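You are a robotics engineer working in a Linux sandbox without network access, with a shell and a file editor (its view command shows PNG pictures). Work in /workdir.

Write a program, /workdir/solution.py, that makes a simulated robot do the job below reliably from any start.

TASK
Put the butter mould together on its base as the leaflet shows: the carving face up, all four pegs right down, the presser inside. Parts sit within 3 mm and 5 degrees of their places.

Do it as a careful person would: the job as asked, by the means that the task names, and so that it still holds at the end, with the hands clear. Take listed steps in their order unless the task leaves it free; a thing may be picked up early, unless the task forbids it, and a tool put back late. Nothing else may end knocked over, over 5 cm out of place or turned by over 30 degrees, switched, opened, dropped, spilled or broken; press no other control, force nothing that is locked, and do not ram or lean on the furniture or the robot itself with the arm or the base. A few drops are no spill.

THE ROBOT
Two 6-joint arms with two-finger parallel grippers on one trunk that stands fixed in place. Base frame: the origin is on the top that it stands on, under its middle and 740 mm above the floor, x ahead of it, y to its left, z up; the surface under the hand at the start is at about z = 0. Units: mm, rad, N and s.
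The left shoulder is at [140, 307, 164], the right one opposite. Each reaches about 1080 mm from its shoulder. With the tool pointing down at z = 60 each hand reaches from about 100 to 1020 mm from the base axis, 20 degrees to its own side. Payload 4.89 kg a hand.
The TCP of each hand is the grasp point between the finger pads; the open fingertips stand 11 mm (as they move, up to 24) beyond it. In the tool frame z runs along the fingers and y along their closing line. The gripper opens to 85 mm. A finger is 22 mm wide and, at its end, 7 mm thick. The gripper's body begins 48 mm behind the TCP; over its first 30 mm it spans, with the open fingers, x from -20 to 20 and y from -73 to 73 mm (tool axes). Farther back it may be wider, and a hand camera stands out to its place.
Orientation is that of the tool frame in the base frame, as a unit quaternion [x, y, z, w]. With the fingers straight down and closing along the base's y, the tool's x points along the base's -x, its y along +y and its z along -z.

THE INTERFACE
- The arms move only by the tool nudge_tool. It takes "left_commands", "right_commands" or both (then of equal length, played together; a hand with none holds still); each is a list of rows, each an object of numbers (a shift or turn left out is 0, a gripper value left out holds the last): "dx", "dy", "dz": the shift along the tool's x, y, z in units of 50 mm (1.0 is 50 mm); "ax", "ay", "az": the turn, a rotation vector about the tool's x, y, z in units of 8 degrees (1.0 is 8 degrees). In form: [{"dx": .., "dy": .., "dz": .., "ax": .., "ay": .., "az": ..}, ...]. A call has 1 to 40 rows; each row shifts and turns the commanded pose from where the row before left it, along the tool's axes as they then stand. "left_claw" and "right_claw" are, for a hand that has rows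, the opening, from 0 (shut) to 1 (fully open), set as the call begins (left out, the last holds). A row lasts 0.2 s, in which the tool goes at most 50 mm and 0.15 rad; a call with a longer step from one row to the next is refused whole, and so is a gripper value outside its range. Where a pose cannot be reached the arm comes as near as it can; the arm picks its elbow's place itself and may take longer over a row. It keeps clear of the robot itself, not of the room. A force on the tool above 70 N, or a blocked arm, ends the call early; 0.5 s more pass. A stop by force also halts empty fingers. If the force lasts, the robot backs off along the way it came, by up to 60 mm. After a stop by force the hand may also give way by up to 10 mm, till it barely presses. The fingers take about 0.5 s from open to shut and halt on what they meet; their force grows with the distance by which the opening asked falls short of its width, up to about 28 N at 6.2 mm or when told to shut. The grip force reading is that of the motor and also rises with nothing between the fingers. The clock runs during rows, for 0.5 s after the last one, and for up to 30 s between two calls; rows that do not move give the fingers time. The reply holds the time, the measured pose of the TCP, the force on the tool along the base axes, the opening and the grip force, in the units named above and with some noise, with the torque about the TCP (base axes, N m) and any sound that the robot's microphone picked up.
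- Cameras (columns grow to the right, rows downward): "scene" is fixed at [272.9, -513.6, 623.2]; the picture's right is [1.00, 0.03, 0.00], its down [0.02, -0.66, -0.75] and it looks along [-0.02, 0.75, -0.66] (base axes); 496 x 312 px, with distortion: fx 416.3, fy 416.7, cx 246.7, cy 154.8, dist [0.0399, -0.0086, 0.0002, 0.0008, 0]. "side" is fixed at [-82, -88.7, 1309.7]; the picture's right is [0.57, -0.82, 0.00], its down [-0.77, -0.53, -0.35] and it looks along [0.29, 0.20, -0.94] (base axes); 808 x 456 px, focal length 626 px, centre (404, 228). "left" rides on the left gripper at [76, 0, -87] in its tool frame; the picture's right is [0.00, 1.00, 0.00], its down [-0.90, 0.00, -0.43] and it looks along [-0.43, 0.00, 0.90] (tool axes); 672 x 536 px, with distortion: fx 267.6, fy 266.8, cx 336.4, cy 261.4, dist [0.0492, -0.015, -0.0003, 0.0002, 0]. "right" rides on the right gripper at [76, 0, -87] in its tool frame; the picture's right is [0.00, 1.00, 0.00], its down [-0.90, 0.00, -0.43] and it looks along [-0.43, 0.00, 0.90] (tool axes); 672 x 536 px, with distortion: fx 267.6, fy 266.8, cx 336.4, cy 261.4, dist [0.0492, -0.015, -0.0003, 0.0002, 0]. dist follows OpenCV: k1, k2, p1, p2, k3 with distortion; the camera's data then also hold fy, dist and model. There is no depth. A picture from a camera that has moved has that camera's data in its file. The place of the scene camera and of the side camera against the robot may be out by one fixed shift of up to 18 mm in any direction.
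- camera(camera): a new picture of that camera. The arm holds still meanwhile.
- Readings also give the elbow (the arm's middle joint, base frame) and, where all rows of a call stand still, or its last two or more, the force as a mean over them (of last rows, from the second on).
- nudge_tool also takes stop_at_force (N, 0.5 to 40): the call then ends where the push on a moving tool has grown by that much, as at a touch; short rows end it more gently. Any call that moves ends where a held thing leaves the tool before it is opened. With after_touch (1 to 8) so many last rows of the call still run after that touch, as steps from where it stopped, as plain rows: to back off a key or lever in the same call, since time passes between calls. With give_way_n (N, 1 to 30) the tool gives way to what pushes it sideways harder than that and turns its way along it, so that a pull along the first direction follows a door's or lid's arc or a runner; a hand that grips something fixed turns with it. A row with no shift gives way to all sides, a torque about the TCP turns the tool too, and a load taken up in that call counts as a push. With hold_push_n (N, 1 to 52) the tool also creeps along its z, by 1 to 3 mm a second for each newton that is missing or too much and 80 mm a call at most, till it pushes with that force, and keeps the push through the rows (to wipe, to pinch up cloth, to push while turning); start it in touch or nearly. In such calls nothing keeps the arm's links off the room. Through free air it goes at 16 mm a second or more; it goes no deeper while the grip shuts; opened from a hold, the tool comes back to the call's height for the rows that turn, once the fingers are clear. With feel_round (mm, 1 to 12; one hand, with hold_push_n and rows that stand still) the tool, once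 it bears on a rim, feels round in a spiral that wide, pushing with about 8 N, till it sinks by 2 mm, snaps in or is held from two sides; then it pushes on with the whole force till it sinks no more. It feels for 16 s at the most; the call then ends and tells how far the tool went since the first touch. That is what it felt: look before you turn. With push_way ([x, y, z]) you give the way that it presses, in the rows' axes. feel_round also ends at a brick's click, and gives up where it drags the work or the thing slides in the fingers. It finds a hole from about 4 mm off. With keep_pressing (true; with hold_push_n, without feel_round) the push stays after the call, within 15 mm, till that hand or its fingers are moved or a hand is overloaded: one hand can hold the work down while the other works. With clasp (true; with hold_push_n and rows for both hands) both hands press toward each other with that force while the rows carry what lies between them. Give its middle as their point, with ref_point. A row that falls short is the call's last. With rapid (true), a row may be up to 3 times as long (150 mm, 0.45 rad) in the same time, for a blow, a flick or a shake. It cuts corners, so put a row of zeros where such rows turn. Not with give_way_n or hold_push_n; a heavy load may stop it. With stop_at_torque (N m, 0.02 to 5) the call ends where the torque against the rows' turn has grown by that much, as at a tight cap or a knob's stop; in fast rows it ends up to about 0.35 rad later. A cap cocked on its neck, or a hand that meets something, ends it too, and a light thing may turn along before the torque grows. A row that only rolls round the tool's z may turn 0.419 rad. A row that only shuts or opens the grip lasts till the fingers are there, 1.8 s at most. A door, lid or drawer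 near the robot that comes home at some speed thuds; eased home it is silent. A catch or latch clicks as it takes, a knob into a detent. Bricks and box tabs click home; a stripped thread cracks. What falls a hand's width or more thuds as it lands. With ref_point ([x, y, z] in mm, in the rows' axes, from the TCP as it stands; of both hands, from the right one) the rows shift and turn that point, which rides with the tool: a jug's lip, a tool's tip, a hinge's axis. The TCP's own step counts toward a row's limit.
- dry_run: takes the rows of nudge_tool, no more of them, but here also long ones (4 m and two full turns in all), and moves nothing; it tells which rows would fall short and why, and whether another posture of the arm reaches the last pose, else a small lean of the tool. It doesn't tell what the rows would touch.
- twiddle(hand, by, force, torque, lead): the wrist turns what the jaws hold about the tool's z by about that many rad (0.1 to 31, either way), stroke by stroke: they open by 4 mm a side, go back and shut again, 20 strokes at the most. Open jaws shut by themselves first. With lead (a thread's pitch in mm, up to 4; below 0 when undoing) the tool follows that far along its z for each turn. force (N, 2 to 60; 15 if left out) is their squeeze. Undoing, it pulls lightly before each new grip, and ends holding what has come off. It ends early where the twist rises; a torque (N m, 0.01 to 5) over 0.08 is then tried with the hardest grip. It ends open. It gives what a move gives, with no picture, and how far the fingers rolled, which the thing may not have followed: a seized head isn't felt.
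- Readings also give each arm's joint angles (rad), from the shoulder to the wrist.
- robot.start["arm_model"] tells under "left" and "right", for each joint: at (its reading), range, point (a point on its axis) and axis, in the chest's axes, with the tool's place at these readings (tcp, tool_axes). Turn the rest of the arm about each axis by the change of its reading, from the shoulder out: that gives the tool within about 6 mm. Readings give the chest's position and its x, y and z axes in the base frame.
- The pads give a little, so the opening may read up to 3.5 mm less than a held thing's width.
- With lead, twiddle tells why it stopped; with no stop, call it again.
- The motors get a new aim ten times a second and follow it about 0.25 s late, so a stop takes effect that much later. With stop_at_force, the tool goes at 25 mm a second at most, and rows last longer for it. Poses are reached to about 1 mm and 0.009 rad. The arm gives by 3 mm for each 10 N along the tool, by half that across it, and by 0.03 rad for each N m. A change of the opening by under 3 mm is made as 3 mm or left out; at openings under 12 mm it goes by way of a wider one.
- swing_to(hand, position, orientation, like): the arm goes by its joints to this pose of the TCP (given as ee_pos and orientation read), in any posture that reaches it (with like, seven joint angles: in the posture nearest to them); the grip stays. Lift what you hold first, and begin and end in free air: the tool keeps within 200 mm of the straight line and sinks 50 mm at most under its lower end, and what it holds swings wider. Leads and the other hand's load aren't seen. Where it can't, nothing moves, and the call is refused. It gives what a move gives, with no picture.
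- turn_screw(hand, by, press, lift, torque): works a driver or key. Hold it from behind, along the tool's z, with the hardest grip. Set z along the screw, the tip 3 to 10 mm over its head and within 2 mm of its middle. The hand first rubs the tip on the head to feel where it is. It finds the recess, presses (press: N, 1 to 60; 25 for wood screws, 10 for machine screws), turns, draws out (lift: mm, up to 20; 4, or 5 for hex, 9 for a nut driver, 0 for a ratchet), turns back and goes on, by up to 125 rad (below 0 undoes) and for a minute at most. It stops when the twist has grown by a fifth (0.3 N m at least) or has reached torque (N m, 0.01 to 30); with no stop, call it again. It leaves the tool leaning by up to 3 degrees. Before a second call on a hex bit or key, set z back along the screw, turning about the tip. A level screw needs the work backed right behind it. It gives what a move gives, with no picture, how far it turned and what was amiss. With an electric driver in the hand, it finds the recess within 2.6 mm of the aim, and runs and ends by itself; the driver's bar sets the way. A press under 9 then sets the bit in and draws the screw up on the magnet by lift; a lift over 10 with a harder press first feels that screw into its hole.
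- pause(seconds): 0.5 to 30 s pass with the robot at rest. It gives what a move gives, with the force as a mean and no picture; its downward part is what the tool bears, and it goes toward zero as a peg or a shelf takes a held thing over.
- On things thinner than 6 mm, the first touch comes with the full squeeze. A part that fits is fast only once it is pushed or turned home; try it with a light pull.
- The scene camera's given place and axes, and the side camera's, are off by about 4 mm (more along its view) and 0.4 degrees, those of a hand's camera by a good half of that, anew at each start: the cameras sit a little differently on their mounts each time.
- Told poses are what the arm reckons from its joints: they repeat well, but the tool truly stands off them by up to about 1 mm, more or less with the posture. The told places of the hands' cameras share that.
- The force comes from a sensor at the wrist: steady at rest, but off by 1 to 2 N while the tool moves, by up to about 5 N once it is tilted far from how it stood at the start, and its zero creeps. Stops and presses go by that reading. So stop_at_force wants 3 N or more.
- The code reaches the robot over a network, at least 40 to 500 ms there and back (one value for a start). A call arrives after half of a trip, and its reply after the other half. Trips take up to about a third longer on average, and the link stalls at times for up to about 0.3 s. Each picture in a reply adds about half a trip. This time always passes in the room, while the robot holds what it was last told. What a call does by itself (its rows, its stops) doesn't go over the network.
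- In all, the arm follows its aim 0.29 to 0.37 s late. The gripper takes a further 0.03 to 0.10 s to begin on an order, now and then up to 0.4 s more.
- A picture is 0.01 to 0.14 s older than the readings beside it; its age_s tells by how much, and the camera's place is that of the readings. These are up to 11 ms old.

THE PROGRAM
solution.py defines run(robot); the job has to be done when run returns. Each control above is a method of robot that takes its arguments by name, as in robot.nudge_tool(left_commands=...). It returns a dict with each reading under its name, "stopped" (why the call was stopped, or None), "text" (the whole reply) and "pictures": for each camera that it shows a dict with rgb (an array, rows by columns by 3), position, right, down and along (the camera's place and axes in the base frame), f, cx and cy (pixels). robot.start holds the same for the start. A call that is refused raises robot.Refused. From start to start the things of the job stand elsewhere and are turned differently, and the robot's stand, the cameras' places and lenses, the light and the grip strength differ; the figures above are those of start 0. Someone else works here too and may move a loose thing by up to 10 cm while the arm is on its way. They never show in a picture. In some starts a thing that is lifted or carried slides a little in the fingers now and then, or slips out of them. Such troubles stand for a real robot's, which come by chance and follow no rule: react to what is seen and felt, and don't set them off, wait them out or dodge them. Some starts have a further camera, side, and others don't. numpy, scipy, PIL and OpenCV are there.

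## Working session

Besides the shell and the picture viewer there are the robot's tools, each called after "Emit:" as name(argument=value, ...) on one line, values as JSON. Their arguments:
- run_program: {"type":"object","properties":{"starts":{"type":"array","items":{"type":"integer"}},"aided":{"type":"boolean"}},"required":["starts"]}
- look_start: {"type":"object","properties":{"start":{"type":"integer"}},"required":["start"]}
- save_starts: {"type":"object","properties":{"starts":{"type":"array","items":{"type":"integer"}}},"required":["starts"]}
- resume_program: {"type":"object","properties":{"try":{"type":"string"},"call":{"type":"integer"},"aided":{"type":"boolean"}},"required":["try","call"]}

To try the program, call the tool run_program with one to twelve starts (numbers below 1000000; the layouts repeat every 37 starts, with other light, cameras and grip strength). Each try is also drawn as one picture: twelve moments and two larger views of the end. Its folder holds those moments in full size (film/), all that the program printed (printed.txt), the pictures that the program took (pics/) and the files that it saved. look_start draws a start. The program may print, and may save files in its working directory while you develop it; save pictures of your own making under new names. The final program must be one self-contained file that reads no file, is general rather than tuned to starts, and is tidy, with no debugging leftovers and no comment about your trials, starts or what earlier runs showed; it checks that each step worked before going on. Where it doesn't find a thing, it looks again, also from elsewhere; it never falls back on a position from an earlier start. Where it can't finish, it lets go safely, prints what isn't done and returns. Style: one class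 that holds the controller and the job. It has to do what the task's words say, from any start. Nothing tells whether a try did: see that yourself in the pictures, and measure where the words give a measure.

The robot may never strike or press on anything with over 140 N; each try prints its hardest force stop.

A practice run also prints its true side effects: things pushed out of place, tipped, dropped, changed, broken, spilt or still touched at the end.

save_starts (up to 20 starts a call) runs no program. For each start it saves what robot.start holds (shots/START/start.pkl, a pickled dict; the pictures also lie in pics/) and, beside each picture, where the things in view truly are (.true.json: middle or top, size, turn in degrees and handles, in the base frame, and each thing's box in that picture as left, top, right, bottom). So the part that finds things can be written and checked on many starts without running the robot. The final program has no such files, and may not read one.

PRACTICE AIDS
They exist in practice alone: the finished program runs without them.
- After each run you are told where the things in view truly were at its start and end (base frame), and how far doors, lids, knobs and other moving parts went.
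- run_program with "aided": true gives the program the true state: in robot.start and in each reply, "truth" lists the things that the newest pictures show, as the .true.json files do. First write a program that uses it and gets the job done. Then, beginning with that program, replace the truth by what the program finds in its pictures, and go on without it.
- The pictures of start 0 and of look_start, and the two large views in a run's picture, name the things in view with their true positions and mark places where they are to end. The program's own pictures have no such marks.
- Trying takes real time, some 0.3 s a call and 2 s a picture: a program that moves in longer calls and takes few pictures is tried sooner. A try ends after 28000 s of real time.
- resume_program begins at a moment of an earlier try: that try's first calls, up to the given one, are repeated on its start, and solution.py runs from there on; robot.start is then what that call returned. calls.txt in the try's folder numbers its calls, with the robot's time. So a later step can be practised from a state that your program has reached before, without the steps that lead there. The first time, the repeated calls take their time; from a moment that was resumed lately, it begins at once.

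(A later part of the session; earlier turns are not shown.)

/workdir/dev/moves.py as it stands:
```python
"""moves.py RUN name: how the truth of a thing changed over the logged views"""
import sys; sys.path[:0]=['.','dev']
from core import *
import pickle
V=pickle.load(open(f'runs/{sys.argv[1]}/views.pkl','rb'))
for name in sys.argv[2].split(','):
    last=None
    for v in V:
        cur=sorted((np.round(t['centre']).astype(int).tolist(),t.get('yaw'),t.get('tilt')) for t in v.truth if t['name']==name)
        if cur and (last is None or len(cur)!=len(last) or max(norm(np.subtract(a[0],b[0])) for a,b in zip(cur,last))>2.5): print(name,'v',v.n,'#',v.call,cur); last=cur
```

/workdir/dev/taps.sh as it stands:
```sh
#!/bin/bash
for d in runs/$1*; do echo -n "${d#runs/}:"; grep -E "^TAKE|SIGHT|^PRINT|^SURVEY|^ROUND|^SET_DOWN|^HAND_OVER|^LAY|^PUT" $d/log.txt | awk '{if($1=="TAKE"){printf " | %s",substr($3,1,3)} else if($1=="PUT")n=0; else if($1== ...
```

Emit:
resume_program(try="043_start140", call=102, aided=true)

```text
start 140: the program ran to its end; ended at 236 s after 1 calls; force stops 0; side effects: bm end is still touched; picture: runs/046_start140/film.png
truly, at the start (base frame, mm): mould base middle [228.0, 259.0, 13.0], turned -89.0 degrees; carved plate middle [212.0, 470.0, 7.0], turned 114.0 degrees; end board middle [262.0, -104.0, 28.0], turned 160.0 degrees; side board middle [362.0, 359.0, 28.0], turned 60.0 degrees; end board middle [290.0, 51.0, 28.0], turned 135.0 degrees; side board middle [454.0, 366.0, 28.0], turned -99.0 degrees; corner peg middle [435.0, 19.0, 49.0], turned -84.0 degrees; corner peg middle [440.0, -31.0, 49.0], turned -84.0 degrees; corner peg middle [445.0, -81.0, 49.0], turned -84.0 degrees; corner peg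 middle [451.0, -130.0, 49.0], turned -84.0 degrees; butter presser middle [201.0, -225.0, 42.0], turned -172.0 degrees; buttermilk basin middle [650.0, -310.0, 43.0], turned -90.0 degrees; peg block middle [443.0, -56.0, 18.0], turned -84.0 degrees; leaflet middle [609.0, 66.0, 133.0], turned -91.0 degrees; butter paddle middle [530.0, 624.0, 7.0], turned 93.0 degrees
truly, at the end (base frame, mm): mould base middle [227.0, 260.0, 13.0], turned -89.0 degrees; carved plate middle [227.0, 259.0, 25.0], turned 91.0 degrees; end board middle [225.0, 322.0, 54.0], turned -179.0 degrees; side board middle [362.0, 359.0, 28.0], turned 60.0 degrees; end board middle [227.0, 197.0, 50.0], turned -179.0 degrees; side board middle [454.0, 366.0, 28.0], turned -99.0 degrees; corner peg middle [435.0, 19.0, 49.0], turned -84.0 degrees; corner peg middle [440.0, -31.0, 49.0], turned -84.0 degrees; corner peg middle [445.0, -81.0, 49.0], turned -84.0 degrees; corner peg middle [451.0, -130.0, 49.0], turned -84.0 degrees; butter presser middle [201.0, -225.0, 42.0], turned -172.0 degrees; peg block middle [443.0, -56.0, 18.0], turned -84.0 degrees
{'name': 'mould base', 'centre': [227.0, 260.0, 13.0], 'size': [200.0, 140.0, 26.0], 'yaw': -89.0, 'tilt': 0, 'foot_top_z': [0.0, 26.0]}
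{'name': 'carved plate', 'centre': [227.0, 259.0, 25.0], 'size': [109.0, 59.0, 14.0], 'yaw': 91.0, 'tilt': 0, 'foot_top_z': [18.0, 32.0]}
{'name': 'end board', 'centre': [225.0, 322.0, 54.0], 'size': [92.0, 16.0, 55.0], 'yaw': -179.0, 'tilt': 3, 'foot_top_z': [24.0, 84.0]}
{'name': 'end board', 'centre': [227.0, 197.0, 50.0], 'size': [92.0, 16.0, 55.0], 'yaw': -179.0, 'tilt': 0, 'foot_top_z': [22.0, 77.0]}
```

```bash
cd /workdir && sed -n 600,720p runs/043_start140/log.txt | grep -v "^TRAVEL" | cut -c1-190
```

```text
  #254 t630.0 l rows40  pos [113.6 136.  294.9] F [-0.8 -0.7 -1.1] w 16.0 g 28 
  #255 t633.8 l rows16  pos [ 40.6 120.4 329.6] F [-0.5 -0.3 -0.3] w 16.0 g 28 
  #256 look v67
    fit v67 side board a0.37 n126 at [ 44.49 115.73 272.61] step [ 0.25  0.15 -0.12 -0.08 -0.05  0.05]
    RIVAL side board a0.37->0.63 n124 [-0.39 -0.09 -2.36  0.05  0.01  0.01]
    TRACE side board a0.63->0.92 n128 [ 2.03 -0.19 -2.74  0.01 -3.68  0.24]
  #257 t639.5 l rows13  pos [236.5 112.5 210.5] F [-0.8 -0.3  0. ] w 16.0 g 28 
  #258 look v68
    fit v68 side board a0.93 n129 at [240.13 113.55 148.55] step [ 0.11  0.01 -0.05 -0.   -0.15  0.02]
  #259 t643.1 l rows13  pos [359.4 195.3 210.4] F [-1.4 -1.3  0.4] w 16.0 g 28 
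  #260 look v69
    fit v69 side board a0.76 n129 at [360.28 198.51 148.36] step [ 0.16 -0.06 -0.1   0.02 -0.18  0.02]
    TRACE side board a0.76->0.87 n130 [ 0.71  0.02 -1.15 -0.03 -1.62 -0.09]
  #261 t648.9 l rows13  pos [348.6 342.9 209.7] F [-0.8 -0.9  0. ] w 16.0 g 28 
  #262 look v70
    fit v70 side board a0.84 n130 at [347.07 344.86 146.62] step [-0.13  0.01 -0.   -0.    0.13 -0.03]
STOCK views [67, 68, 69, 70]
    refit base a0.86 n1307 at [225.98 259.85  12.8 ] step [-0.02  0.56 -1.32  0.15 -0.23 -0.22]
    refit peg block a0.70 n215 at [442.7  -56.09  17.9 ] step [-0.16  0.08  0.18 -0.02 -0.   -0.13]
    refit presser a0.65 n402 at [ 200.49 -223.58   42.91] step [ 0.98  3.06  1.26  0.07 -0.05 -0.46]
    refit plate a0.81 n457 at [225.91 259.95  25.09] step [ 0.44 -0.39  0.15  0.13  0.26  0.72]
    SEAT plate [0.68 0.46 0.22] True
    refit side board a0.86 n278 at [454.52 366.    26.74] step [ 0.63 -0.51  0.35 -0.09 -0.   -0.19]
    refit end board a0.78 n677 at [226.09 196.26  49.05] step [-0.41  0.56  0.33 -0.07  0.21 -0.28]
    SEAT end board [ 0.49 -0.18  0.21] True
    refit end board a0.14 n718 at [224.85 321.94  50.35] step [ 1.14  1.67  0.67  1.76 -0.21  0.27]
    refit peg a0.00 n0 at [ 450.67 -130.16   48.29] step [ 0.  0. -0.  0. -0. -0.]
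    refit peg a0.24 n77 at [445.09 -32.93  48.92] step [-3.61 -4.98 -0.01  0.   -0.    0.  ]
    refit peg a0.00 n0 at [434.31  19.8   48.69] step [ 0.  0.  0. -0.  0. -0.]
    refit peg a0.59 n75 at [446.14 -78.95  48.77] step [ 1.   -0.75 -0.01 -0.    0.   -0.  ]
    SEARCH end board a0.76 m1.11 at [226.04 306.9   39.7 ] up [ 0.13 -0.99 -0.  ]
    SEAT end board [17.32 26.01 90.26] False
   took 11 s missing [] undone ['end board', 'side board', 'peg', 'presser'] wall 905.0
RELAYS side board
SET_DOWN left
  #263 t665.8 l rows17  pos [273.6  42.8 176.5] F [-0.6 -1.   0. ] w 16.0 g 28 
  #264 look v71
    fit v71 side board a0.87 n130 at [275.49  44.7  113.4 ] step [ 0.05  0.02 -0.04 -0.   -0.05  0.04]
  #265 t668.5 l rows9  pos [270.5  38.9  76.5] F [-1.7 -0.5  0.1] w 16.0 g 28 
  #266 t673.0 l rows21 {'stop_at': 3.5} pos [269.2  39.3  61.2] F [-1.  -0.9  0.5] w 16.0 g 27 in row 20 (left hand): the force on the tool changed by as muc
  #267 t674.7 l rows4 {'left_cl': 0.27} pos [269.2  39.3  61.2] F [-1.2 -0.9  0.2] w 23.2 g 0 
  #268 t676.5 l rows6  pos [264.2  35.2  95.8] F [-0.4 -1.   0.5] w 23.2 g 0 
  #269 look v72
    fit v72 side board a0.94 n154 at [279.78  50.04  -0.36] step [ 0.13 -0.19 -0.36  0.   -0.   -0.01]
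  #270 t678.6 l rows6  pos [264.3  35.  145.7] F [ 0.  -0.9 -0.4] w 23.2 g 0 
FETCH end board
TAKE left end board w59 c27.0 tilt45
  #271 t694.6 l rows40  pos [217.8  18.7 208.3] F [-0.3 -0.4  0.9] w 23.2 g 0 
  #272 t698.1 l rows14  pos [232.5 253.  143.5] F [-2.3  0.1  1.4] w 23.2 g 0 
  #273 t700.0 l rows4 {'left_cl': 0.81} pos [232.4 253.  143.5] F [-2.1  0.1  1.5] w 68.8 g 0 
  #274 look v73
    fit v73 base a0.96 n129 at [226.36 259.64  -0.34] step [-0.22 -0.31 -0.15  0.06  0.03  0.02]
    fit v73 plate a0.91 n73 at [226.34 259.93  18.13] step [-0.02 -0.37  0.03  0.   -0.01 -0.26]
    fit v73 end board a0.77 n104 at [226.77 196.15  21.93] step [-0.52  0.22  0.37  0.09 -0.08 -0.44]
    fit v73 end board a0.81 n176 at [223.02 334.32  39.52] step [-0.44  0.3  -0.08  0.01  0.05 -0.05]
  #275 t702.0 l rows6  pos [232.3 253.8  79.1] F [-2.   0.3  2.3] w 68.8 g 0 
  #276 look v74
    fit v74 end board a0.00 n0 at [223.02 334.32  39.52] step [ 0.  0.  0. -0. -0. -0.]
PRINT the end board isn't where it was
REVIEW
  #277 t703.9 l rows4 {'left_cl': 0.86} pos [232.3 253.8  79.1] F [-2.1  0.4  2.3] w 72.8 g 0 
  #278 t706.0 l rows4 {'stop_at': 15} pos [235.1 228.2 104.4] F [-1.8 -0.1  2. ] w 72.8 g 0 
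  #279 t707.7 l rows5  pos [235.1 228.1 138.4] F [-2.2  0.8  1.6] w 72.8 g 0 
ROUND [226.44 307.03  39.41]
  #280 t715.5 l rows34  pos [  1.2 581.4 697.1] F [-1.3 -0.3  0.6] w 72.8 g 0 
  #281 t723.6 r rows37  pos [ -5.1 309.1 329.9] F [-0.5  0.5  0.4] w 22.8 g 0 
  #282 look v75
  #283 t727.2 r rows14  pos [144.3 182.5 210.1] F [-0.8  0.6  0.5] w 22.8 g 0 
  #284 look v76
  #285 t730.7 r rows13  pos [292.6 174.2 210. ] F [-0.6  0.8  0.6] w 22.8 g 0 
  #286 look v77
  #287 t739.5 r rows40  pos [365.3 284.1 212.4] F [-0.8 -0.1  0. ] w 22.8 g 0 
  #288 t742.0 r rows9  pos [374.8 297.9 210.1] F [-0.5 -0.3 -0.1] w 22.8 g 0 
  #289 look v78
  #290 t749.7 r rows34  pos [ 233.1 -404.7  695.5] F [ 0.3  0.  -0.1] w 22.8 g 0 
  #291 t757.2 l rows34  pos [306.7 431.1 210.2] F [-0.4 -0.2  1. ] w 72.8 g 0 
  #292 look v79
STOCK views [75, 76, 77, 78, 79]
    refit base a0.93 n1442 at [225.99 259.51  12.85] step [-0.35  0.02  0.04  0.15  0.01  0.03]
    refit peg block a0.78 n373 at [443.36 -55.98  18.34] step [ 0.06 -0.64  0.44  0.08 -0.03  0.11]
    refit presser a0.55 n182 at [ 201.05 -225.17   42.84] step [ 0.36 -1.64 -0.07  0.02 -0.01  0.29]
    refit plate a0.96 n533 at [225.98 259.74  24.98] step [ 0.13 -0.04 -0.15 -0.19  0.06  0.02]
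    SEAT plate [0.83 0.47 0.42] True
    refit side board a0.90 n409 at [280.21  49.04  27.1 ] step [ 0.39  1.   -0.04 -0.03  0.04  0.12]
    refit side board a0.91 n556 at [454.98 365.66  26.56] step [-0.27 -0.54 -0.18 -0.07 -0.01 -0.02]
    refit end board a0.88 n720 at [226.12 195.92  49.16] step [ 0.14 -0.08  0.05 -0.17 -0.08  0.03]
    SEAT end board [ 0.43 -0.1   0.38] True
    refit end board a0.86 n888 at [225.95 306.65  39.57] step [ 0.6  -0.17  0.32 -0.02 -0.12 -0.05]
    SEAT end board [17.48 25.88 90.26] False
    refit peg a0.00 n0 at [ 450.67 -130.16   48.29] step [ 0.  0. -0.  0. -0. -0.]
    refit peg a0.79 n134 at [440.51 -31.2   48.75] step [-1.43 -0.6  -0.16 -0.01  0.   -0.03]
    refit peg a0.71 n282 at [435.3   17.86  48.29] step [-2.02 -0.83 -0.39 -0.07 -0.01 -0.2 ]
    refit peg a0.83 n47 at [445.92 -80.5   48.78] step [-0.52 -0.4  -0.   -0.02 -0.01  0.02]
   took 1 s missing [] undone ['end board', 'side board', 'peg', 'presser'] wall 905.0
FETCH end board
TAKE right end board w59 c27.0 tilt45
  #293 t770.6 l rows22  pos [193.  527.5 696.2] F [-1.2 -0.5  0.4] w 72.8 g 0 
  #294 t779.0 r rows38  pos [232.1 253.  143.3] F [0.7 1.9 2.2] w 22.8 g 0 
  #295 t780.8 r rows4 {'right_c': 0.81} pos [232.1 253.  143.3] F [0.3 1.9 2.3] w 68.8 g 0 
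  #296 look v80
```

```bash
cd /workdir && bash dev/taps.sh 043_start145; python dev/moves.py 043_start145 "end board"; grep -n "^PRINT\|^TAKE\|^PUT\|SIGHT\|TRACE\|^SET_DOWN\|^HAND\|^LAY\|SEARCH" runs/043_start145/log.txt | cut -c1-150 | sed -n 12,110p
```

```text
043_start145: SURVEY | pla [ the plate slipped out of the right hand] ROUND | pla 0.6 | end 0.3 | end [ the end board slipped out of the left hand] ROUND | end 12.0 11.9 11.7 11.7 11.5 11.6 12.4 [ the end board has turned in the fingers] 13.2 13.4 8.2 8.0 8.0 8.1 8.5 8.3 [ the end board doesn't go into its place] ROUND -0.3 [ the end board isn't seen to sit right] ROUND SURVEY [ the left arm was stopped on its way] SURVEY ROUND ROUND | end [ the left arm finds no way] ROUND SURVEY | end [ the left arm finds no way] [ Not in place: end board, side board, peg, presser]
end board v 0 # 6 [([175, 57, 28], 49.0, 0), ([454, 176, 28], -171.0, 0)]
end board v 30 # 93 [([175, 57, 28], 49.0, 0), ([316, 117, 148], -179.0, 0)]
end board v 31 # 95 [([175, 57, 28], 49.0, 0), ([315, 118, 76], -180.0, 0)]
end board v 32 # 103 [([175, 57, 28], 49.0, 0), ([315, 118, 50], 180.0, 0)]
end board v 37 # 120 [([184, 94, 8], 56.0, 90), ([315, 118, 50], -180.0, 0)]
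end board v 46 # 144 [([314, 244, 147], 1.0, 2), ([315, 118, 50], -180.0, 0)]
end board v 47 # 146 [([314, 239, 78], 1.0, 10), ([315, 118, 50], -180.0, 0)]
end board v 48 # 151 [([314, 238, 61], 1.0, 11), ([315, 117, 50], -179.0, 0)]
end board v 50 # 161 [([315, 117, 50], -179.0, 0), ([315, 238, 61], 0.0, 11)]
end board v 51 # 166 [([313, 238, 61], 0.0, 11), ([315, 117, 50], -179.0, 0)]
end board v 52 # 171 [([315, 117, 50], -179.0, 0), ([316, 238, 61], 0.0, 11)]
end board v 53 # 176 [([312, 237, 61], 0.0, 11), ([315, 117, 50], -179.0, 0)]
end board v 54 # 181 [([315, 117, 50], -179.0, 0), ([316, 237, 61], 0.0, 11)]
end board v 55 # 184 [([315, 117, 50], -179.0, 0), ([315, 238, 151], 0.0, 13)]
end board v 56 # 186 [([314, 238, 79], 0.0, 13), ([315, 117, 50], -179.0, 0)]
end board v 57 # 191 [([313, 236, 61], 0.0, 14), ([315, 117, 50], -179.0, 0)]
end board v 58 # 196 [([315, 117, 50], -179.0, 0), ([316, 236, 62], 0.0, 16)]
end board v 59 # 204 [([315, 117, 50], -179.0, 0), ([317, 237, 59], 1.0, 10)]
end board v 60 # 212 [([313, 238, 59], 0.0, 10), ([315, 117, 50], -179.0, 0)]
end board v 61 # 220 [([315, 117, 50], -179.0, 0), ([316, 238, 59], 0.0, 10)]
end board v 62 # 228 [([313, 237, 59], 0.0, 11), ([315, 117, 50], -179.0, 0)]
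end board v 63 # 236 [([315, 117, 50], -179.0, 0), ([316, 238, 59], 0.0, 11)]
end board v 64 # 244 [([313, 238, 59], 0.0, 13), ([315, 117, 50], -179.0, 0)]
end board v 65 # 255 [([256, 318, 180], 124.0, 42), ([315, 117, 50], -179.0, 0)]
end board v 66 # 258 [([167, 198, 180], -176.0, 42), ([315, 117, 50], -179.0, 0)]
end board v 67 # 260 [([226, 60, 180], -115.0, 42), ([315, 117, 50], -179.0, 0)]
end board v 68 # 262 [([315, 117, 50], -179.0, 0), ([464, 163, 181], 5.0, 42)]
end board v 69 # 264 [([315, 117, 50], -179.0, 0), ([405, 300, 180], 65.0, 43)]
end board v 70 # 266 [([314, 249, 150], -179.0, 12), ([315, 117, 50], -179.0, 0)]
end board v 71 # 268 [([314, 248, 79], -179.0, 10), ([315, 117, 50], -179.0, 0)]
end board v 72 # 276 [([315, 117, 50], -179.0, 0), ([315, 248, 54], -179.0, 10)]
end board v 73 # 280 [([314, 223, 40], 177.0, 90), ([315, 117, 50], -179.0, 0)]
61:TAKE right plate w59 c0.0 tilt0
80:PRINT the plate slipped out of the right hand
121:    SEARCH plate a0.90 m1.37 at [302.77 361.47   7.27] up [-0. -0.  1.]
124:TAKE right plate w59 c0.0 tilt0
143:PUT right
151:    SIGHT plate h 102.2 [ -0.04  -0.79 101.68   0.04   0.57  -0.07]
159:    SIGHT plate h 23.6 [-0.05 -1.04 23.37 -0.43 -0.06 -0.15]
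171:    SIGHT plate h 0.6 [ 0.03 -0.28  0.49 -0.01 -0.09 -0.47]
183:TAKE left end board w16 c0.0 tilt0
201:PUT left
211:    SIGHT end board h 98.3 [ 1.35  0.01 98.11 -0.42  0.13  0.21]
220:    SIGHT end board h 26.4 [ 0.53  0.13 26.26 -0.   -0.16  0.28]
235:    SIGHT end board h 0.3 [ 0.44  0.9  -0.07  0.3  -0.36 -0.35]
249:TAKE left end board w16 c0.0 tilt0
269:PRINT the end board slipped out of the left hand
305:    SEARCH end board a0.91 m1.38 at [183.48  93.45   8.38] up [-0.83  0.56  0.  ]
308:TAKE right end board w59 c27.0 tilt45
329:PUT right
334:    TRACE end board a0.58->0.66 n101 [  0.08 -12.33   0.34 -12.91  -0.13  -0.31]
339:    SIGHT end board h 98.4 [ -0.21 -11.29  96.65 -12.53  -0.    -0.4 ]
343:    TRACE end board a0.53->0.53 n101 [ 0.  0.  0. -0. -0.  0.]
349:    SIGHT end board h 25.7 [ 0.01  0.64 25.65  0.15  0.07 -0.02]
361:    SIGHT end board h 12.0 [-1.68  0.54  9.5  -0.15  3.14  0.53]
373:    SIGHT end board h 11.9 [ 1.92  1.12  9.5  -0.03 -3.    0.16]
385:    SIGHT end board h 11.7 [-2.44  0.76  9.37  0.17  2.93 -0.25]
392:    TRACE end board a0.59->0.59 n102 [-0.  0.  0.  0. -0. -0.]
398:    SIGHT end board h 11.7 [ 2.8   1.26  9.47 -0.07 -2.79  0.11]
410:    SIGHT end board h 11.5 [-3.11  0.79  9.33 -0.12  2.72 -0.05]
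417:    TRACE end board a0.59->0.59 n102 [ 0.  0.  0.  0.  0. -0.]
423:    SIGHT end board h 11.6 [ 3.33  1.92  9.55  0.04 -2.55  0.24]
436:    SIGHT end board h 12.4 [-3.7  -0.62  9.8  -2.1   2.88 -0.3 ]
438:PRINT the end board has turned in the fingers
439:PUT right
444:    TRACE end board a0.30->0.30 n103 [ 0.  0.  0.  0.  0. -0.]
449:    SIGHT end board h 100.0 [-0.59 -0.67 99.84  0.01 -0.24 -0.35]
453:    TRACE end board a0.54->0.54 n105 [-0.  0.  0.  0. -0.  0.]
459:    SIGHT end board h 27.6 [ 0.15 -1.22 27.33 -0.73 -0.26 -0.35]
467:    TRACE end board a0.59->0.59 n112 [ 0.  0.  0.  0. -0. -0.]
473:    SIGHT end board h 13.2 [ 3.15 -1.08 10.49 -2.66 -2.88 -0.17]
481:    TRACE end board a0.58->0.58 n102 [ 0.  0.  0.  0. -0.  0.]
487:    SIGHT end board h 13.4 [-3.32  6.07 10.09  5.56  3.16 -0.22]
497:    TRACE end board a0.57->0.57 n102 [ 0.  0.  0.  0.  0. -0.]
503:    SIGHT end board h 8.2 [-2.77  1.81  8.   -0.38 -0.12  0.23]
513:    TRACE end board a0.58->0.58 n102 [ 0.  0.  0. -0. -0. -0.]
519:    SIGHT end board h 8.0 [ 1.38  1.04  7.94 -0.12  0.08 -0.32]
534:    SIGHT end board h 8.0 [-1.64  0.87  7.98  0.01 -0.06 -0.09]
544:    TRACE end board a0.60->0.60 n102 [-0. -0.  0.  0. -0. -0.]
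550:    SIGHT end board h 8.1 [ 1.52  1.64  8.05  0.04  0.02 -0.22]
561:    TRACE end board a0.58->0.58 n103 [ 0.  0.  0.  0.  0. -0.]
567:    SIGHT end board h 8.5 [-1.84 -0.7   8.19 -1.91 -0.03 -0.25]
578:    TRACE end board a0.59->0.59 n105 [ 0.  0. -0.  0. -0. -0.]
584:    SIGHT end board h 8.3 [ 1.52 -0.95  8.17 -1.07  0.   -0.14]
592:PRINT the end board doesn't go into its place
602:    TRACE end board a0.40->0.40 n105 [-0.  0.  0. -0.  0. -0.]
608:    TRACE end board a0.45->0.45 n105 [ 0.  0.  0.  0. -0.  0.]
613:    TRACE end board a0.38->0.72 n102 [ 0.05  3.48 -0.63  3.53 -0.03  0.01]
639:PUT right
648:    SIGHT end board h 97.2 [ 0.68  1.69 96.84  2.27 -0.08 -0.3 ]
658:    SIGHT end board h 24.0 [ 0.13  0.17 23.94  0.06 -0.08  0.06]
668:    TRACE end board a0.59->0.59 n66 [ 0. -0.  0. -0.  0.  0.]
674:    SIGHT end board h -0.3 [ 0.87  0.01 -0.41 -0.07 -0.14  0.04]
682:PRINT the end board isn't seen to sit right
734:PRINT the left arm was stopped on its way
784:    SEARCH end board a0.25 m0.65 at [314.77 243.75  46.64] up [-0.03  0.06  1.  ]
858:    SEARCH end board a0.81 m1.16 at [313.86 222.79  40.18] up [-0.05 -1.   -0.  ]
862:TAKE left end board w59 c12.0 tilt45
864:PRINT the left arm finds no way
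943:TAKE left end board w59 c19.5 tilt45
945:PRINT the left arm finds no way
950:PRINT Not in place: end board, side board, peg, presser
```

```bash
cd /workdir && sed -n 308,350p runs/043_start145/log.txt | cut -c1-170; python dev/sv.py 043_start145 45 46 47 48 -z 170,130,510,440,2
```

```text
TAKE right end board w59 c27.0 tilt45
TRAVEL right
  #132 t337.6 l rows28  pos [193.1 528.6 696.1] F [ 0.7 -0.5 -0.2] w 0.0 g 22 
  #133 t344.2 r rows29  pos [140.6 125.2 143.2] F [-2.3 -1.8 -1.9] w 66.0 g 0 
  #134 t345.8 r rows4 {'right_c': 0.81} pos [140.7 125.1 143.1] F [-2.2 -1.4 -1.6] w 68.8 g 0 
  #135 look v43
    fit v43 base a0.91 n299 at [316.1  180.03  -0.95] step [-0.34 -1.32 -1.34  0.05  0.08 -0.12]
    fit v43 peg block a0.96 n186 at [352.92 -37.62  -0.46] step [-0.44 -1.13 -1.15 -0.01  0.02 -0.05]
    fit v43 plate a0.84 n142 at [313.78 180.31  18.18] step [-0.66  1.4  -0.3   0.05  0.   -0.17]
    fit v43 side board a0.59 n22 at [108.91 263.78   0.81] step [ 0.33  0.6  -0.09 -0.   -0.01  0.49]
    fit v43 end board a0.80 n154 at [315.84 117.84  21.61] step [ 0.29 -0.53 -0.87 -0.    0.03 -0.74]
    fit v43 end board a0.77 n194 at [206.93  77.96   7.35] step [-0.14 -1.02 -0.6   0.01  0.07 -0.02]
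  #136 t348.6 r rows7  pos [139.  122.5  46.4] F [-2.6 -1.6 -2.2] w 68.8 g 0 
  #137 look v44
    fit v44 end board a0.84 n184 at [207.48  77.5    7.64] step [ 0.08  0.29 -0.71  0.01  0.06  0.01]
  #138 t350.4 r rows3  pos [143.7 120.1  42.5] F [-2.8 -1.5 -2. ] w 68.8 g 0 
  #139 t353.6 r rows12 {'stop_at': 5.0} pos [161.1 108.4  20.8] F [-2.5 -1.4 -1.8] w 68.8 g 0 
  #140 t355.4 r rows4 {'right_c': 0.0} pos [160.9 108.6  21.2] F [-2.3 -1.5 -1.4] w 59.2 g 27 
  #141 look v45
    fit v45 end board a0.92 n60 at [207.67  77.52   7.94] step [ 0.01  0.14 -0.11 -0.04  0.    0.12]
  #142 t358.9 r rows12  pos [161.2 108.2 141.2] F [-2.6 -1.5 -2.9] w 59.2 g 26 
PUT right
TRAVEL right
  #143 t365.2 r rows26  pos [314.6 229.5 175. ] F [-0.4 -2.6 -4.2] w 59.2 g 27 
  #144 look v46
    fit v46 end board a0.58 n60 at [314.62 242.6  118.83] step [ 0.01  0.06  0.01  0.15 -0.02 -0.08]
    TRACE end board a0.58->0.66 n101 [  0.08 -12.33   0.34 -12.91  -0.13  -0.31]
    fit v46 base a0.87 n103 at [314.99 180.65   0.44] step [ 0.29 -0.23  0.05 -0.01 -0.01 -0.02]
    fit v46 base a0.89 n40 at [314.91 180.64   0.51] step [-0.01  0.08  0.07 -0.   -0.   -0.09]
    fit v46 plate a0.87 n33 at [315.77 180.65  18.41] step [-0.62 -0.37 -0.13  0.    0.    0.2 ]
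    fit v46 end board a0.00 n0 at [315.75 118.66  22.52] step [ 0.  0.  0.  0. -0.  0.]
    SIGHT end board h 98.4 [ -0.21 -11.29  96.65 -12.53  -0.    -0.4 ]
  #145 t369.8 r rows8  pos [314.6 230.8 107.6] F [-0.5 -1.9 -3. ] w 59.2 g 27 
  #146 look v47
    fit v47 end board a0.53 n101 at [314.54 243.14  47.49] step [ 0.05  0.33 -0.01  0.15 -0.02  0.21]
    TRACE end board a0.53->0.53 n101 [ 0.  0.  0. -0. -0.  0.]
    fit v47 base a0.82 n98 at [315.12 180.74  -0.12] step [ 0.1  -0.13 -0.56  0.    0.04 -0.05]
    fit v47 base a0.70 n64 at [315.33 180.58  -0.42] step [-0.17 -0.21 -0.3   0.    0.03  0.15]
    fit v47 plate a0.75 n15 at [316.31 181.36  17.87] step [-0.03 -0.79 -0.12 -0.   -0.    1.02]
    fit v47 side board a0.80 n161 at [110.4  264.41   0.55] step [-1.04 -0.29 -0.36 -0.05 -0.06  0.35]
    fit v47 end board a0.00 n0 at [315.82 118.77  22.01] step [ 0.  0.  0. -0.  0. -0.]
    SIGHT end board h 25.7 [ 0.01  0.64 25.65  0.15  0.07 -0.02]
  #147 t374.3 r rows6 {'stop_at': 5.0} pos [317.1 233.3  95.5] F [-0.2 -2.2 -3.5] w 59.2 g 26 
```

View /workdir/a.jpg

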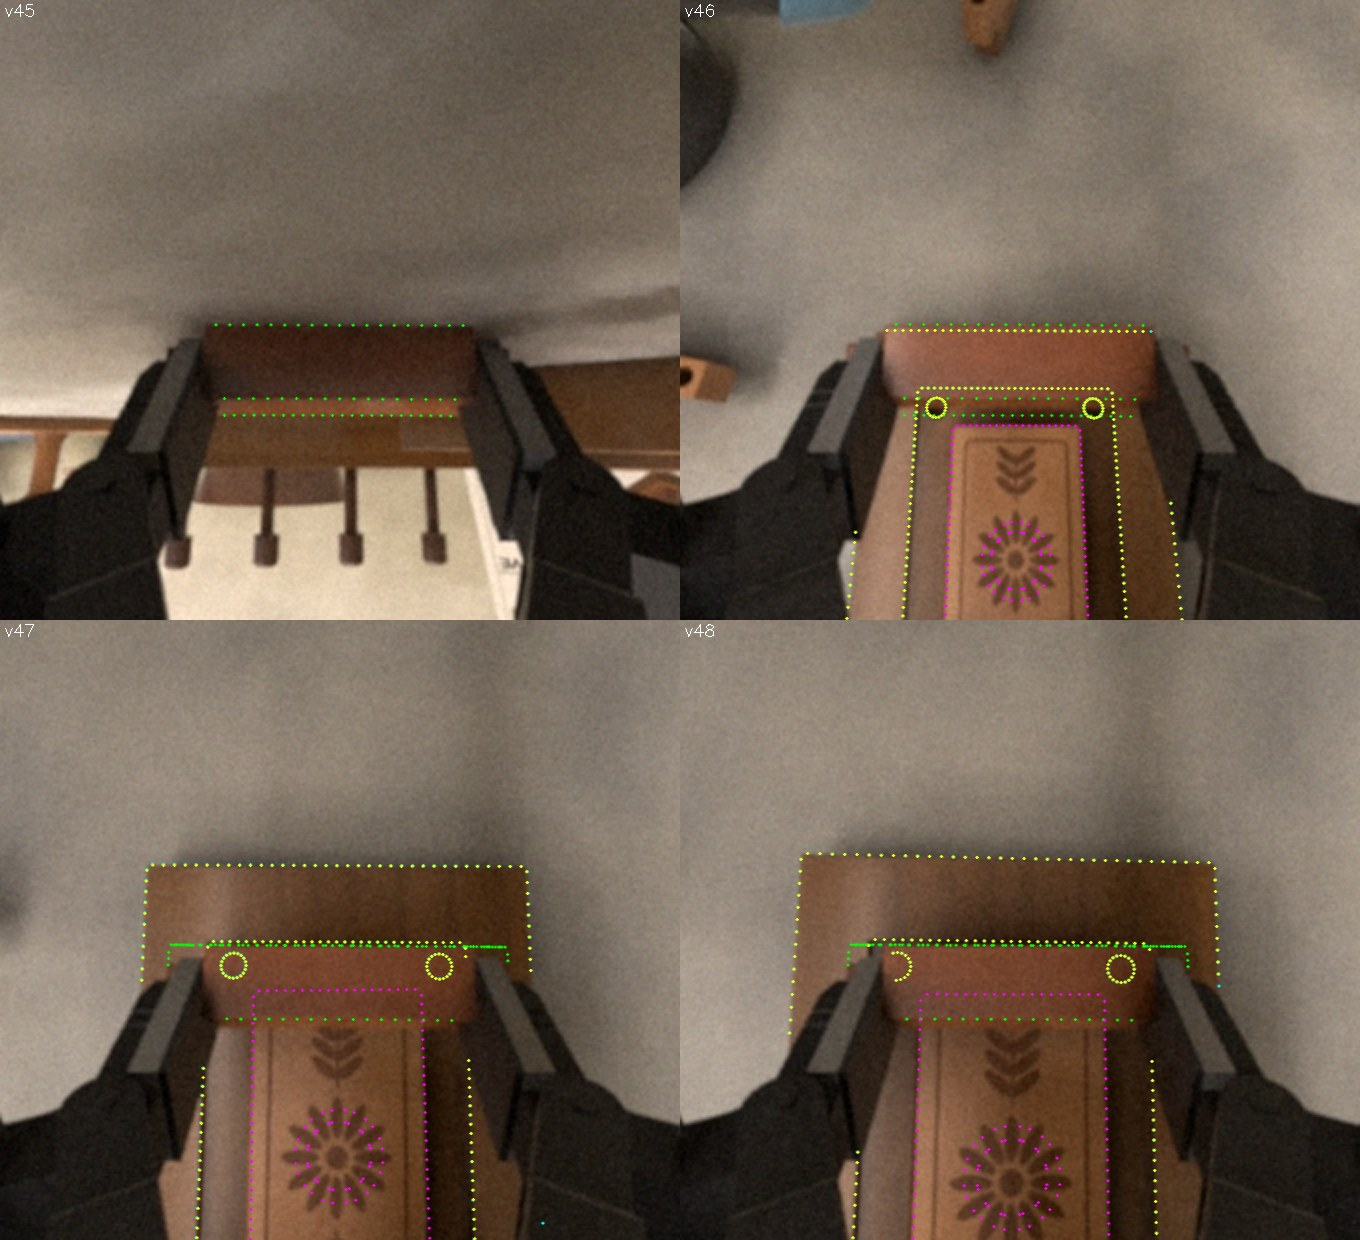

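```bash
cd /workdir && sed -n 676,790p runs/043_start145/log.txt | cut -c1-200; sed -n 855,870p runs/043_start145/log.txt | cut -c1-200;  sed -n 935,950p runs/043_start145/log.txt | cut -c1-200
```

```text
  #278 t746.8 r rows4 {'right_c': 0.78} pos [314.7 255.6  84.5] F [-0.4  1.4  1.6] w 66.5 g 0 
  #279 t748.8 r rows6  pos [314.  274.4 115.4] F [-0.1  1.1  1.1] w 66.5 g 0 
  #280 look v73
    fit v73 base a0.92 n198 at [314.87 180.18   0.12] step [ 0.1   0.03  0.3  -0.01 -0.02  0.04]
    fit v73 end board a0.35 n122 at [315.1  244.23  20.11] step [ 0.88  1.06 -2.05  0.48 -0.23  0.16]
    RIVAL end board a0.35->0.43 n124 [-0.37 -2.77 -0.61 -2.01  0.9  -2.8 ]
PRINT the end board isn't seen to sit right
REVIEW
  #281 t751.0 r rows4 {'right_c': 0.83} pos [314.8 275.  115.1] F [-0.6  1.3  1.6] w 70.3 g 0 
  #282 t753.3 r rows4 {'stop_at': 15} pos [313.5 293.9 145.2] F [0.2 1.2 1.7] w 70.3 g 0 
ROUND [314.88 180.08  12.82]
TRAVEL right
TRAVEL left
TRAVEL right
TRAVEL left
TRAVEL right
TRAVEL left
TRAVEL right
TRAVEL left
TRAVEL right
TRAVEL left
TRAVEL right
TRAVEL left
TRAVEL right
TRAVEL left
TRAVEL right
TRAVEL left
TRAVEL right
TRAVEL left
TRAVEL right
TRAVEL left
  #283 t788.3 l rows21  pos [505.9  47.8 329.1] F [-0.1 -1.   1.1] w 0.0 g 22 
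  #284 look v74
TRAVEL right
TRAVEL left
TRAVEL right
TRAVEL left
SURVEY
  #285 t820.7 l rows4 {'left_cl': 1.0} pos [505.8  47.8 329.1] F [ 0.1 -0.8  0.5] w 84.8 g 0 
PARK right
TRAVEL left
  #286 look v75
TRAVEL left
  #287 look v76
TRAVEL left
  #288 t859.7 l rows12  pos [480.5 149.7 349.9] F [-0.1 -0.6  1.3] w 84.8 g 0 
  #289 look v77
TRAVEL left
  #290 look v78
TRAVEL left
  #291 look v79
TRAVEL left
  #292 look v80
  #293 t890.4 r rows4 {'right_c': 1.0} pos [313.7 293.7 145. ] F [0.  1.5 1.5] w 85.2 g 0 
PARK left
  #294 t899.4 l rows40  pos [230.3 397.7 696.8] F [ 0.3 -0.9  0.6] w 84.8 g 0 
      TEXT left hand out of reach, approached as far as the arm can: row 39 (row 39: the arm would meet the other arm; short by 7.0 mm and 0.052 rad)
  #295 t901.0 l rows4  pos [230.5 397.9 696.6] F [ 0.2 -0.8  1.1] w 84.8 g 0 
PRINT the left arm was stopped on its way
REVIEW
SURVEY
  #296 t902.6 l rows4 {'left_cl': 1.0} pos [230.5 397.9 696.6] F [ 0.2 -0.8  0.9] w 84.8 g 0 
PARK right
TRAVEL left
  #297 look v81
TRAVEL left
  #298 look v82
TRAVEL left
  #299 t947.2 l rows40  pos [452.8  60.3 436.8] F [-0.1 -0.2  0.9] w 84.8 g 0 
  #300 t949.9 l rows9  pos [479.3 149.9 350.6] F [-0.6 -1.   1.3] w 84.8 g 0 
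  #301 look v83
TRAVEL left
  #302 look v84
TRAVEL left
  #303 look v85
TRAVEL left
  #304 look v86
  #305 t979.5 r rows4 {'right_c': 1.0} pos [313.7 293.7 145. ] F [0.3 1.4 1.3] w 85.2 g 0 
PARK left
  #306 t989.0 l rows38  pos [168.7 286.3 696.5] F [ 0.1 -1.1  1.1] w 84.8 g 0 
TRAVEL right
  #307 look v87
TRAVEL right
  #308 look v88
TRAVEL right
  #309 look v89
TRAVEL right
  #310 look v90
TRAVEL right
  #311 look v91
TRAVEL right
  #312 look v92
STOCK views [81, 82, 83, 84, 85, 86, 87, 88, 89, 90, 91, 92]
    refit base a0.94 n2974 at [314.96 180.13  12.75] step [-0.04 -0.12 -0.37 -0.03  0.   -0.03]
    refit peg block a0.90 n1500 at [352.   -36.72  18.05] step [-0.24 -0.16 -0.1  -0.12  0.02  0.17]
    refit presser a0.94 n1028 at [ 326.63 -285.29   39.9 ] step [-1.73 -1.37 -1.5  -0.17 -0.12  0.02]
    refit plate a0.72 n1494 at [315.46 179.73  25.53] step [ 0.26 -0.34  0.55  0.33 -0.69 -0.43]
    SEAT plate [1.03 1.47 0.68] True
    refit side board a0.86 n1482 at [307.35 523.61  27.78] step [-0.38 -0.74  0.42  0.08  0.06  0.23]
    refit side board a0.87 n2194 at [109.43 264.52  26.95] step [ 0.44  0.24 -0.97  0.13 -0.09 -0.04]
    RIVAL end board a0.25->0.30 n1832 [ 5.49 -3.05  8.48 -2.55  4.48 -3.02]
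    refit end board a0.30 n1832 at [322.23 242.46  55.37] step [ 6.47 -3.6   6.26 -6.12  2.92 -3.23]
    refit end board a0.79 n1956 at [315.77 117.13  49.  ] step [ 0.25  0.46 -0.16  0.45 -0.16  0.51]
    SEAT end board [0.95 0.1  0.62] True
    refit peg a0.91 n468 at [367.35 -17.24  48.24] step [-0.33  0.47 -0.31  0.03  0.01  0.05]
    refit peg a0.99 n516 at [304.96 -94.92  48.5 ] step [ 0.2   1.08 -0.59  0.04  0.02 -0.06]
    refit peg a0.94 n504 at [336.33 -55.7   48.74] step [ 0.38  0.73 -0.46  0.01  0.02 -0.12]
    refit peg a0.83 n474 at [398.8   21.81  48.45] step [-0.59 -0.06 -0.19  0.01  0.    0.08]
    SEARCH end board a0.25 m0.65 at [314.77 243.75  46.64] up [-0.03  0.06  1.  ]
   took 6 s missing ['end board'] undone ['end board', 'side board', 'peg', 'presser'] wall 899.0
ROUND [314.77 243.75  46.64]
TRAVEL right
TRAVEL left
TRAVEL right
TRAVEL left
    refit peg a0.93 n92 at [305.   -95.15  48.45] step [-0.15 -0.16 -0.05  0.01 -0.    0.02]
    refit peg a0.91 n74 at [336.01 -56.15  48.73] step [-0.55 -0.02 -0.01  0.02 -0.01  0.16]
    refit peg a0.89 n147 at [399.19  21.81  48.72] step [ 0.23 -0.3   0.26  0.01  0.02 -0.12]
    SEARCH end board a0.81 m1.16 at [313.86 222.79  40.18] up [-0.05 -1.   -0.  ]
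    SEAT end board [ 9.55 26.57 90.18] False
   took 8 s missing [] undone ['end board', 'side board', 'peg', 'presser'] wall 899.0
FETCH end board
TAKE left end board w59 c12.0 tilt45
TRAVEL left
PRINT the left arm finds no way
REVIEW
ROUND [313.86 222.79  40.18]
TRAVEL right
TRAVEL left
TRAVEL right
TRAVEL left
    refit end board a0.79 n1904 at [315.71 117.03  49.  ] step [ 0.02  0.17 -0.2   0.15  0.07  0.32]
    SEAT end board [0.71 0.06 0.41] True
    refit peg a0.88 n658 at [367.09 -17.57  48.02] step [-0.42  0.03 -0.22  0.04  0.    0.14]
    refit peg a0.99 n756 at [304.57 -95.43  47.85] step [-0.65  0.04 -0.65  0.07  0.02 -0.  ]
    refit peg a0.93 n720 at [336.09 -56.25  48.27] step [-0.6  -0.12 -0.48  0.05  0.01  0.1 ]
    refit peg a0.87 n632 at [398.8   21.78  48.43] step [-0.27  0.31 -0.29  0.03 -0.    0.14]
   took 2 s missing [] undone ['end board', 'side board', 'peg', 'presser'] wall 899.0
FETCH end board
TAKE left end board w59 c19.5 tilt45
TRAVEL left
PRINT the left arm finds no way
PARK left
  #344 t1473.3 l rows11  pos [231.8 399.4 695.8] F [-0.1 -1.   0. ] w 84.8 g 0 
      TEXT left hand out of reach, approached as far as the arm can: row 8 (row 8: the arm would meet the other arm; short by 4.0 mm and 0.017 rad)
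PARK right
PRINT Not in place: end board, side board, peg, presser
```

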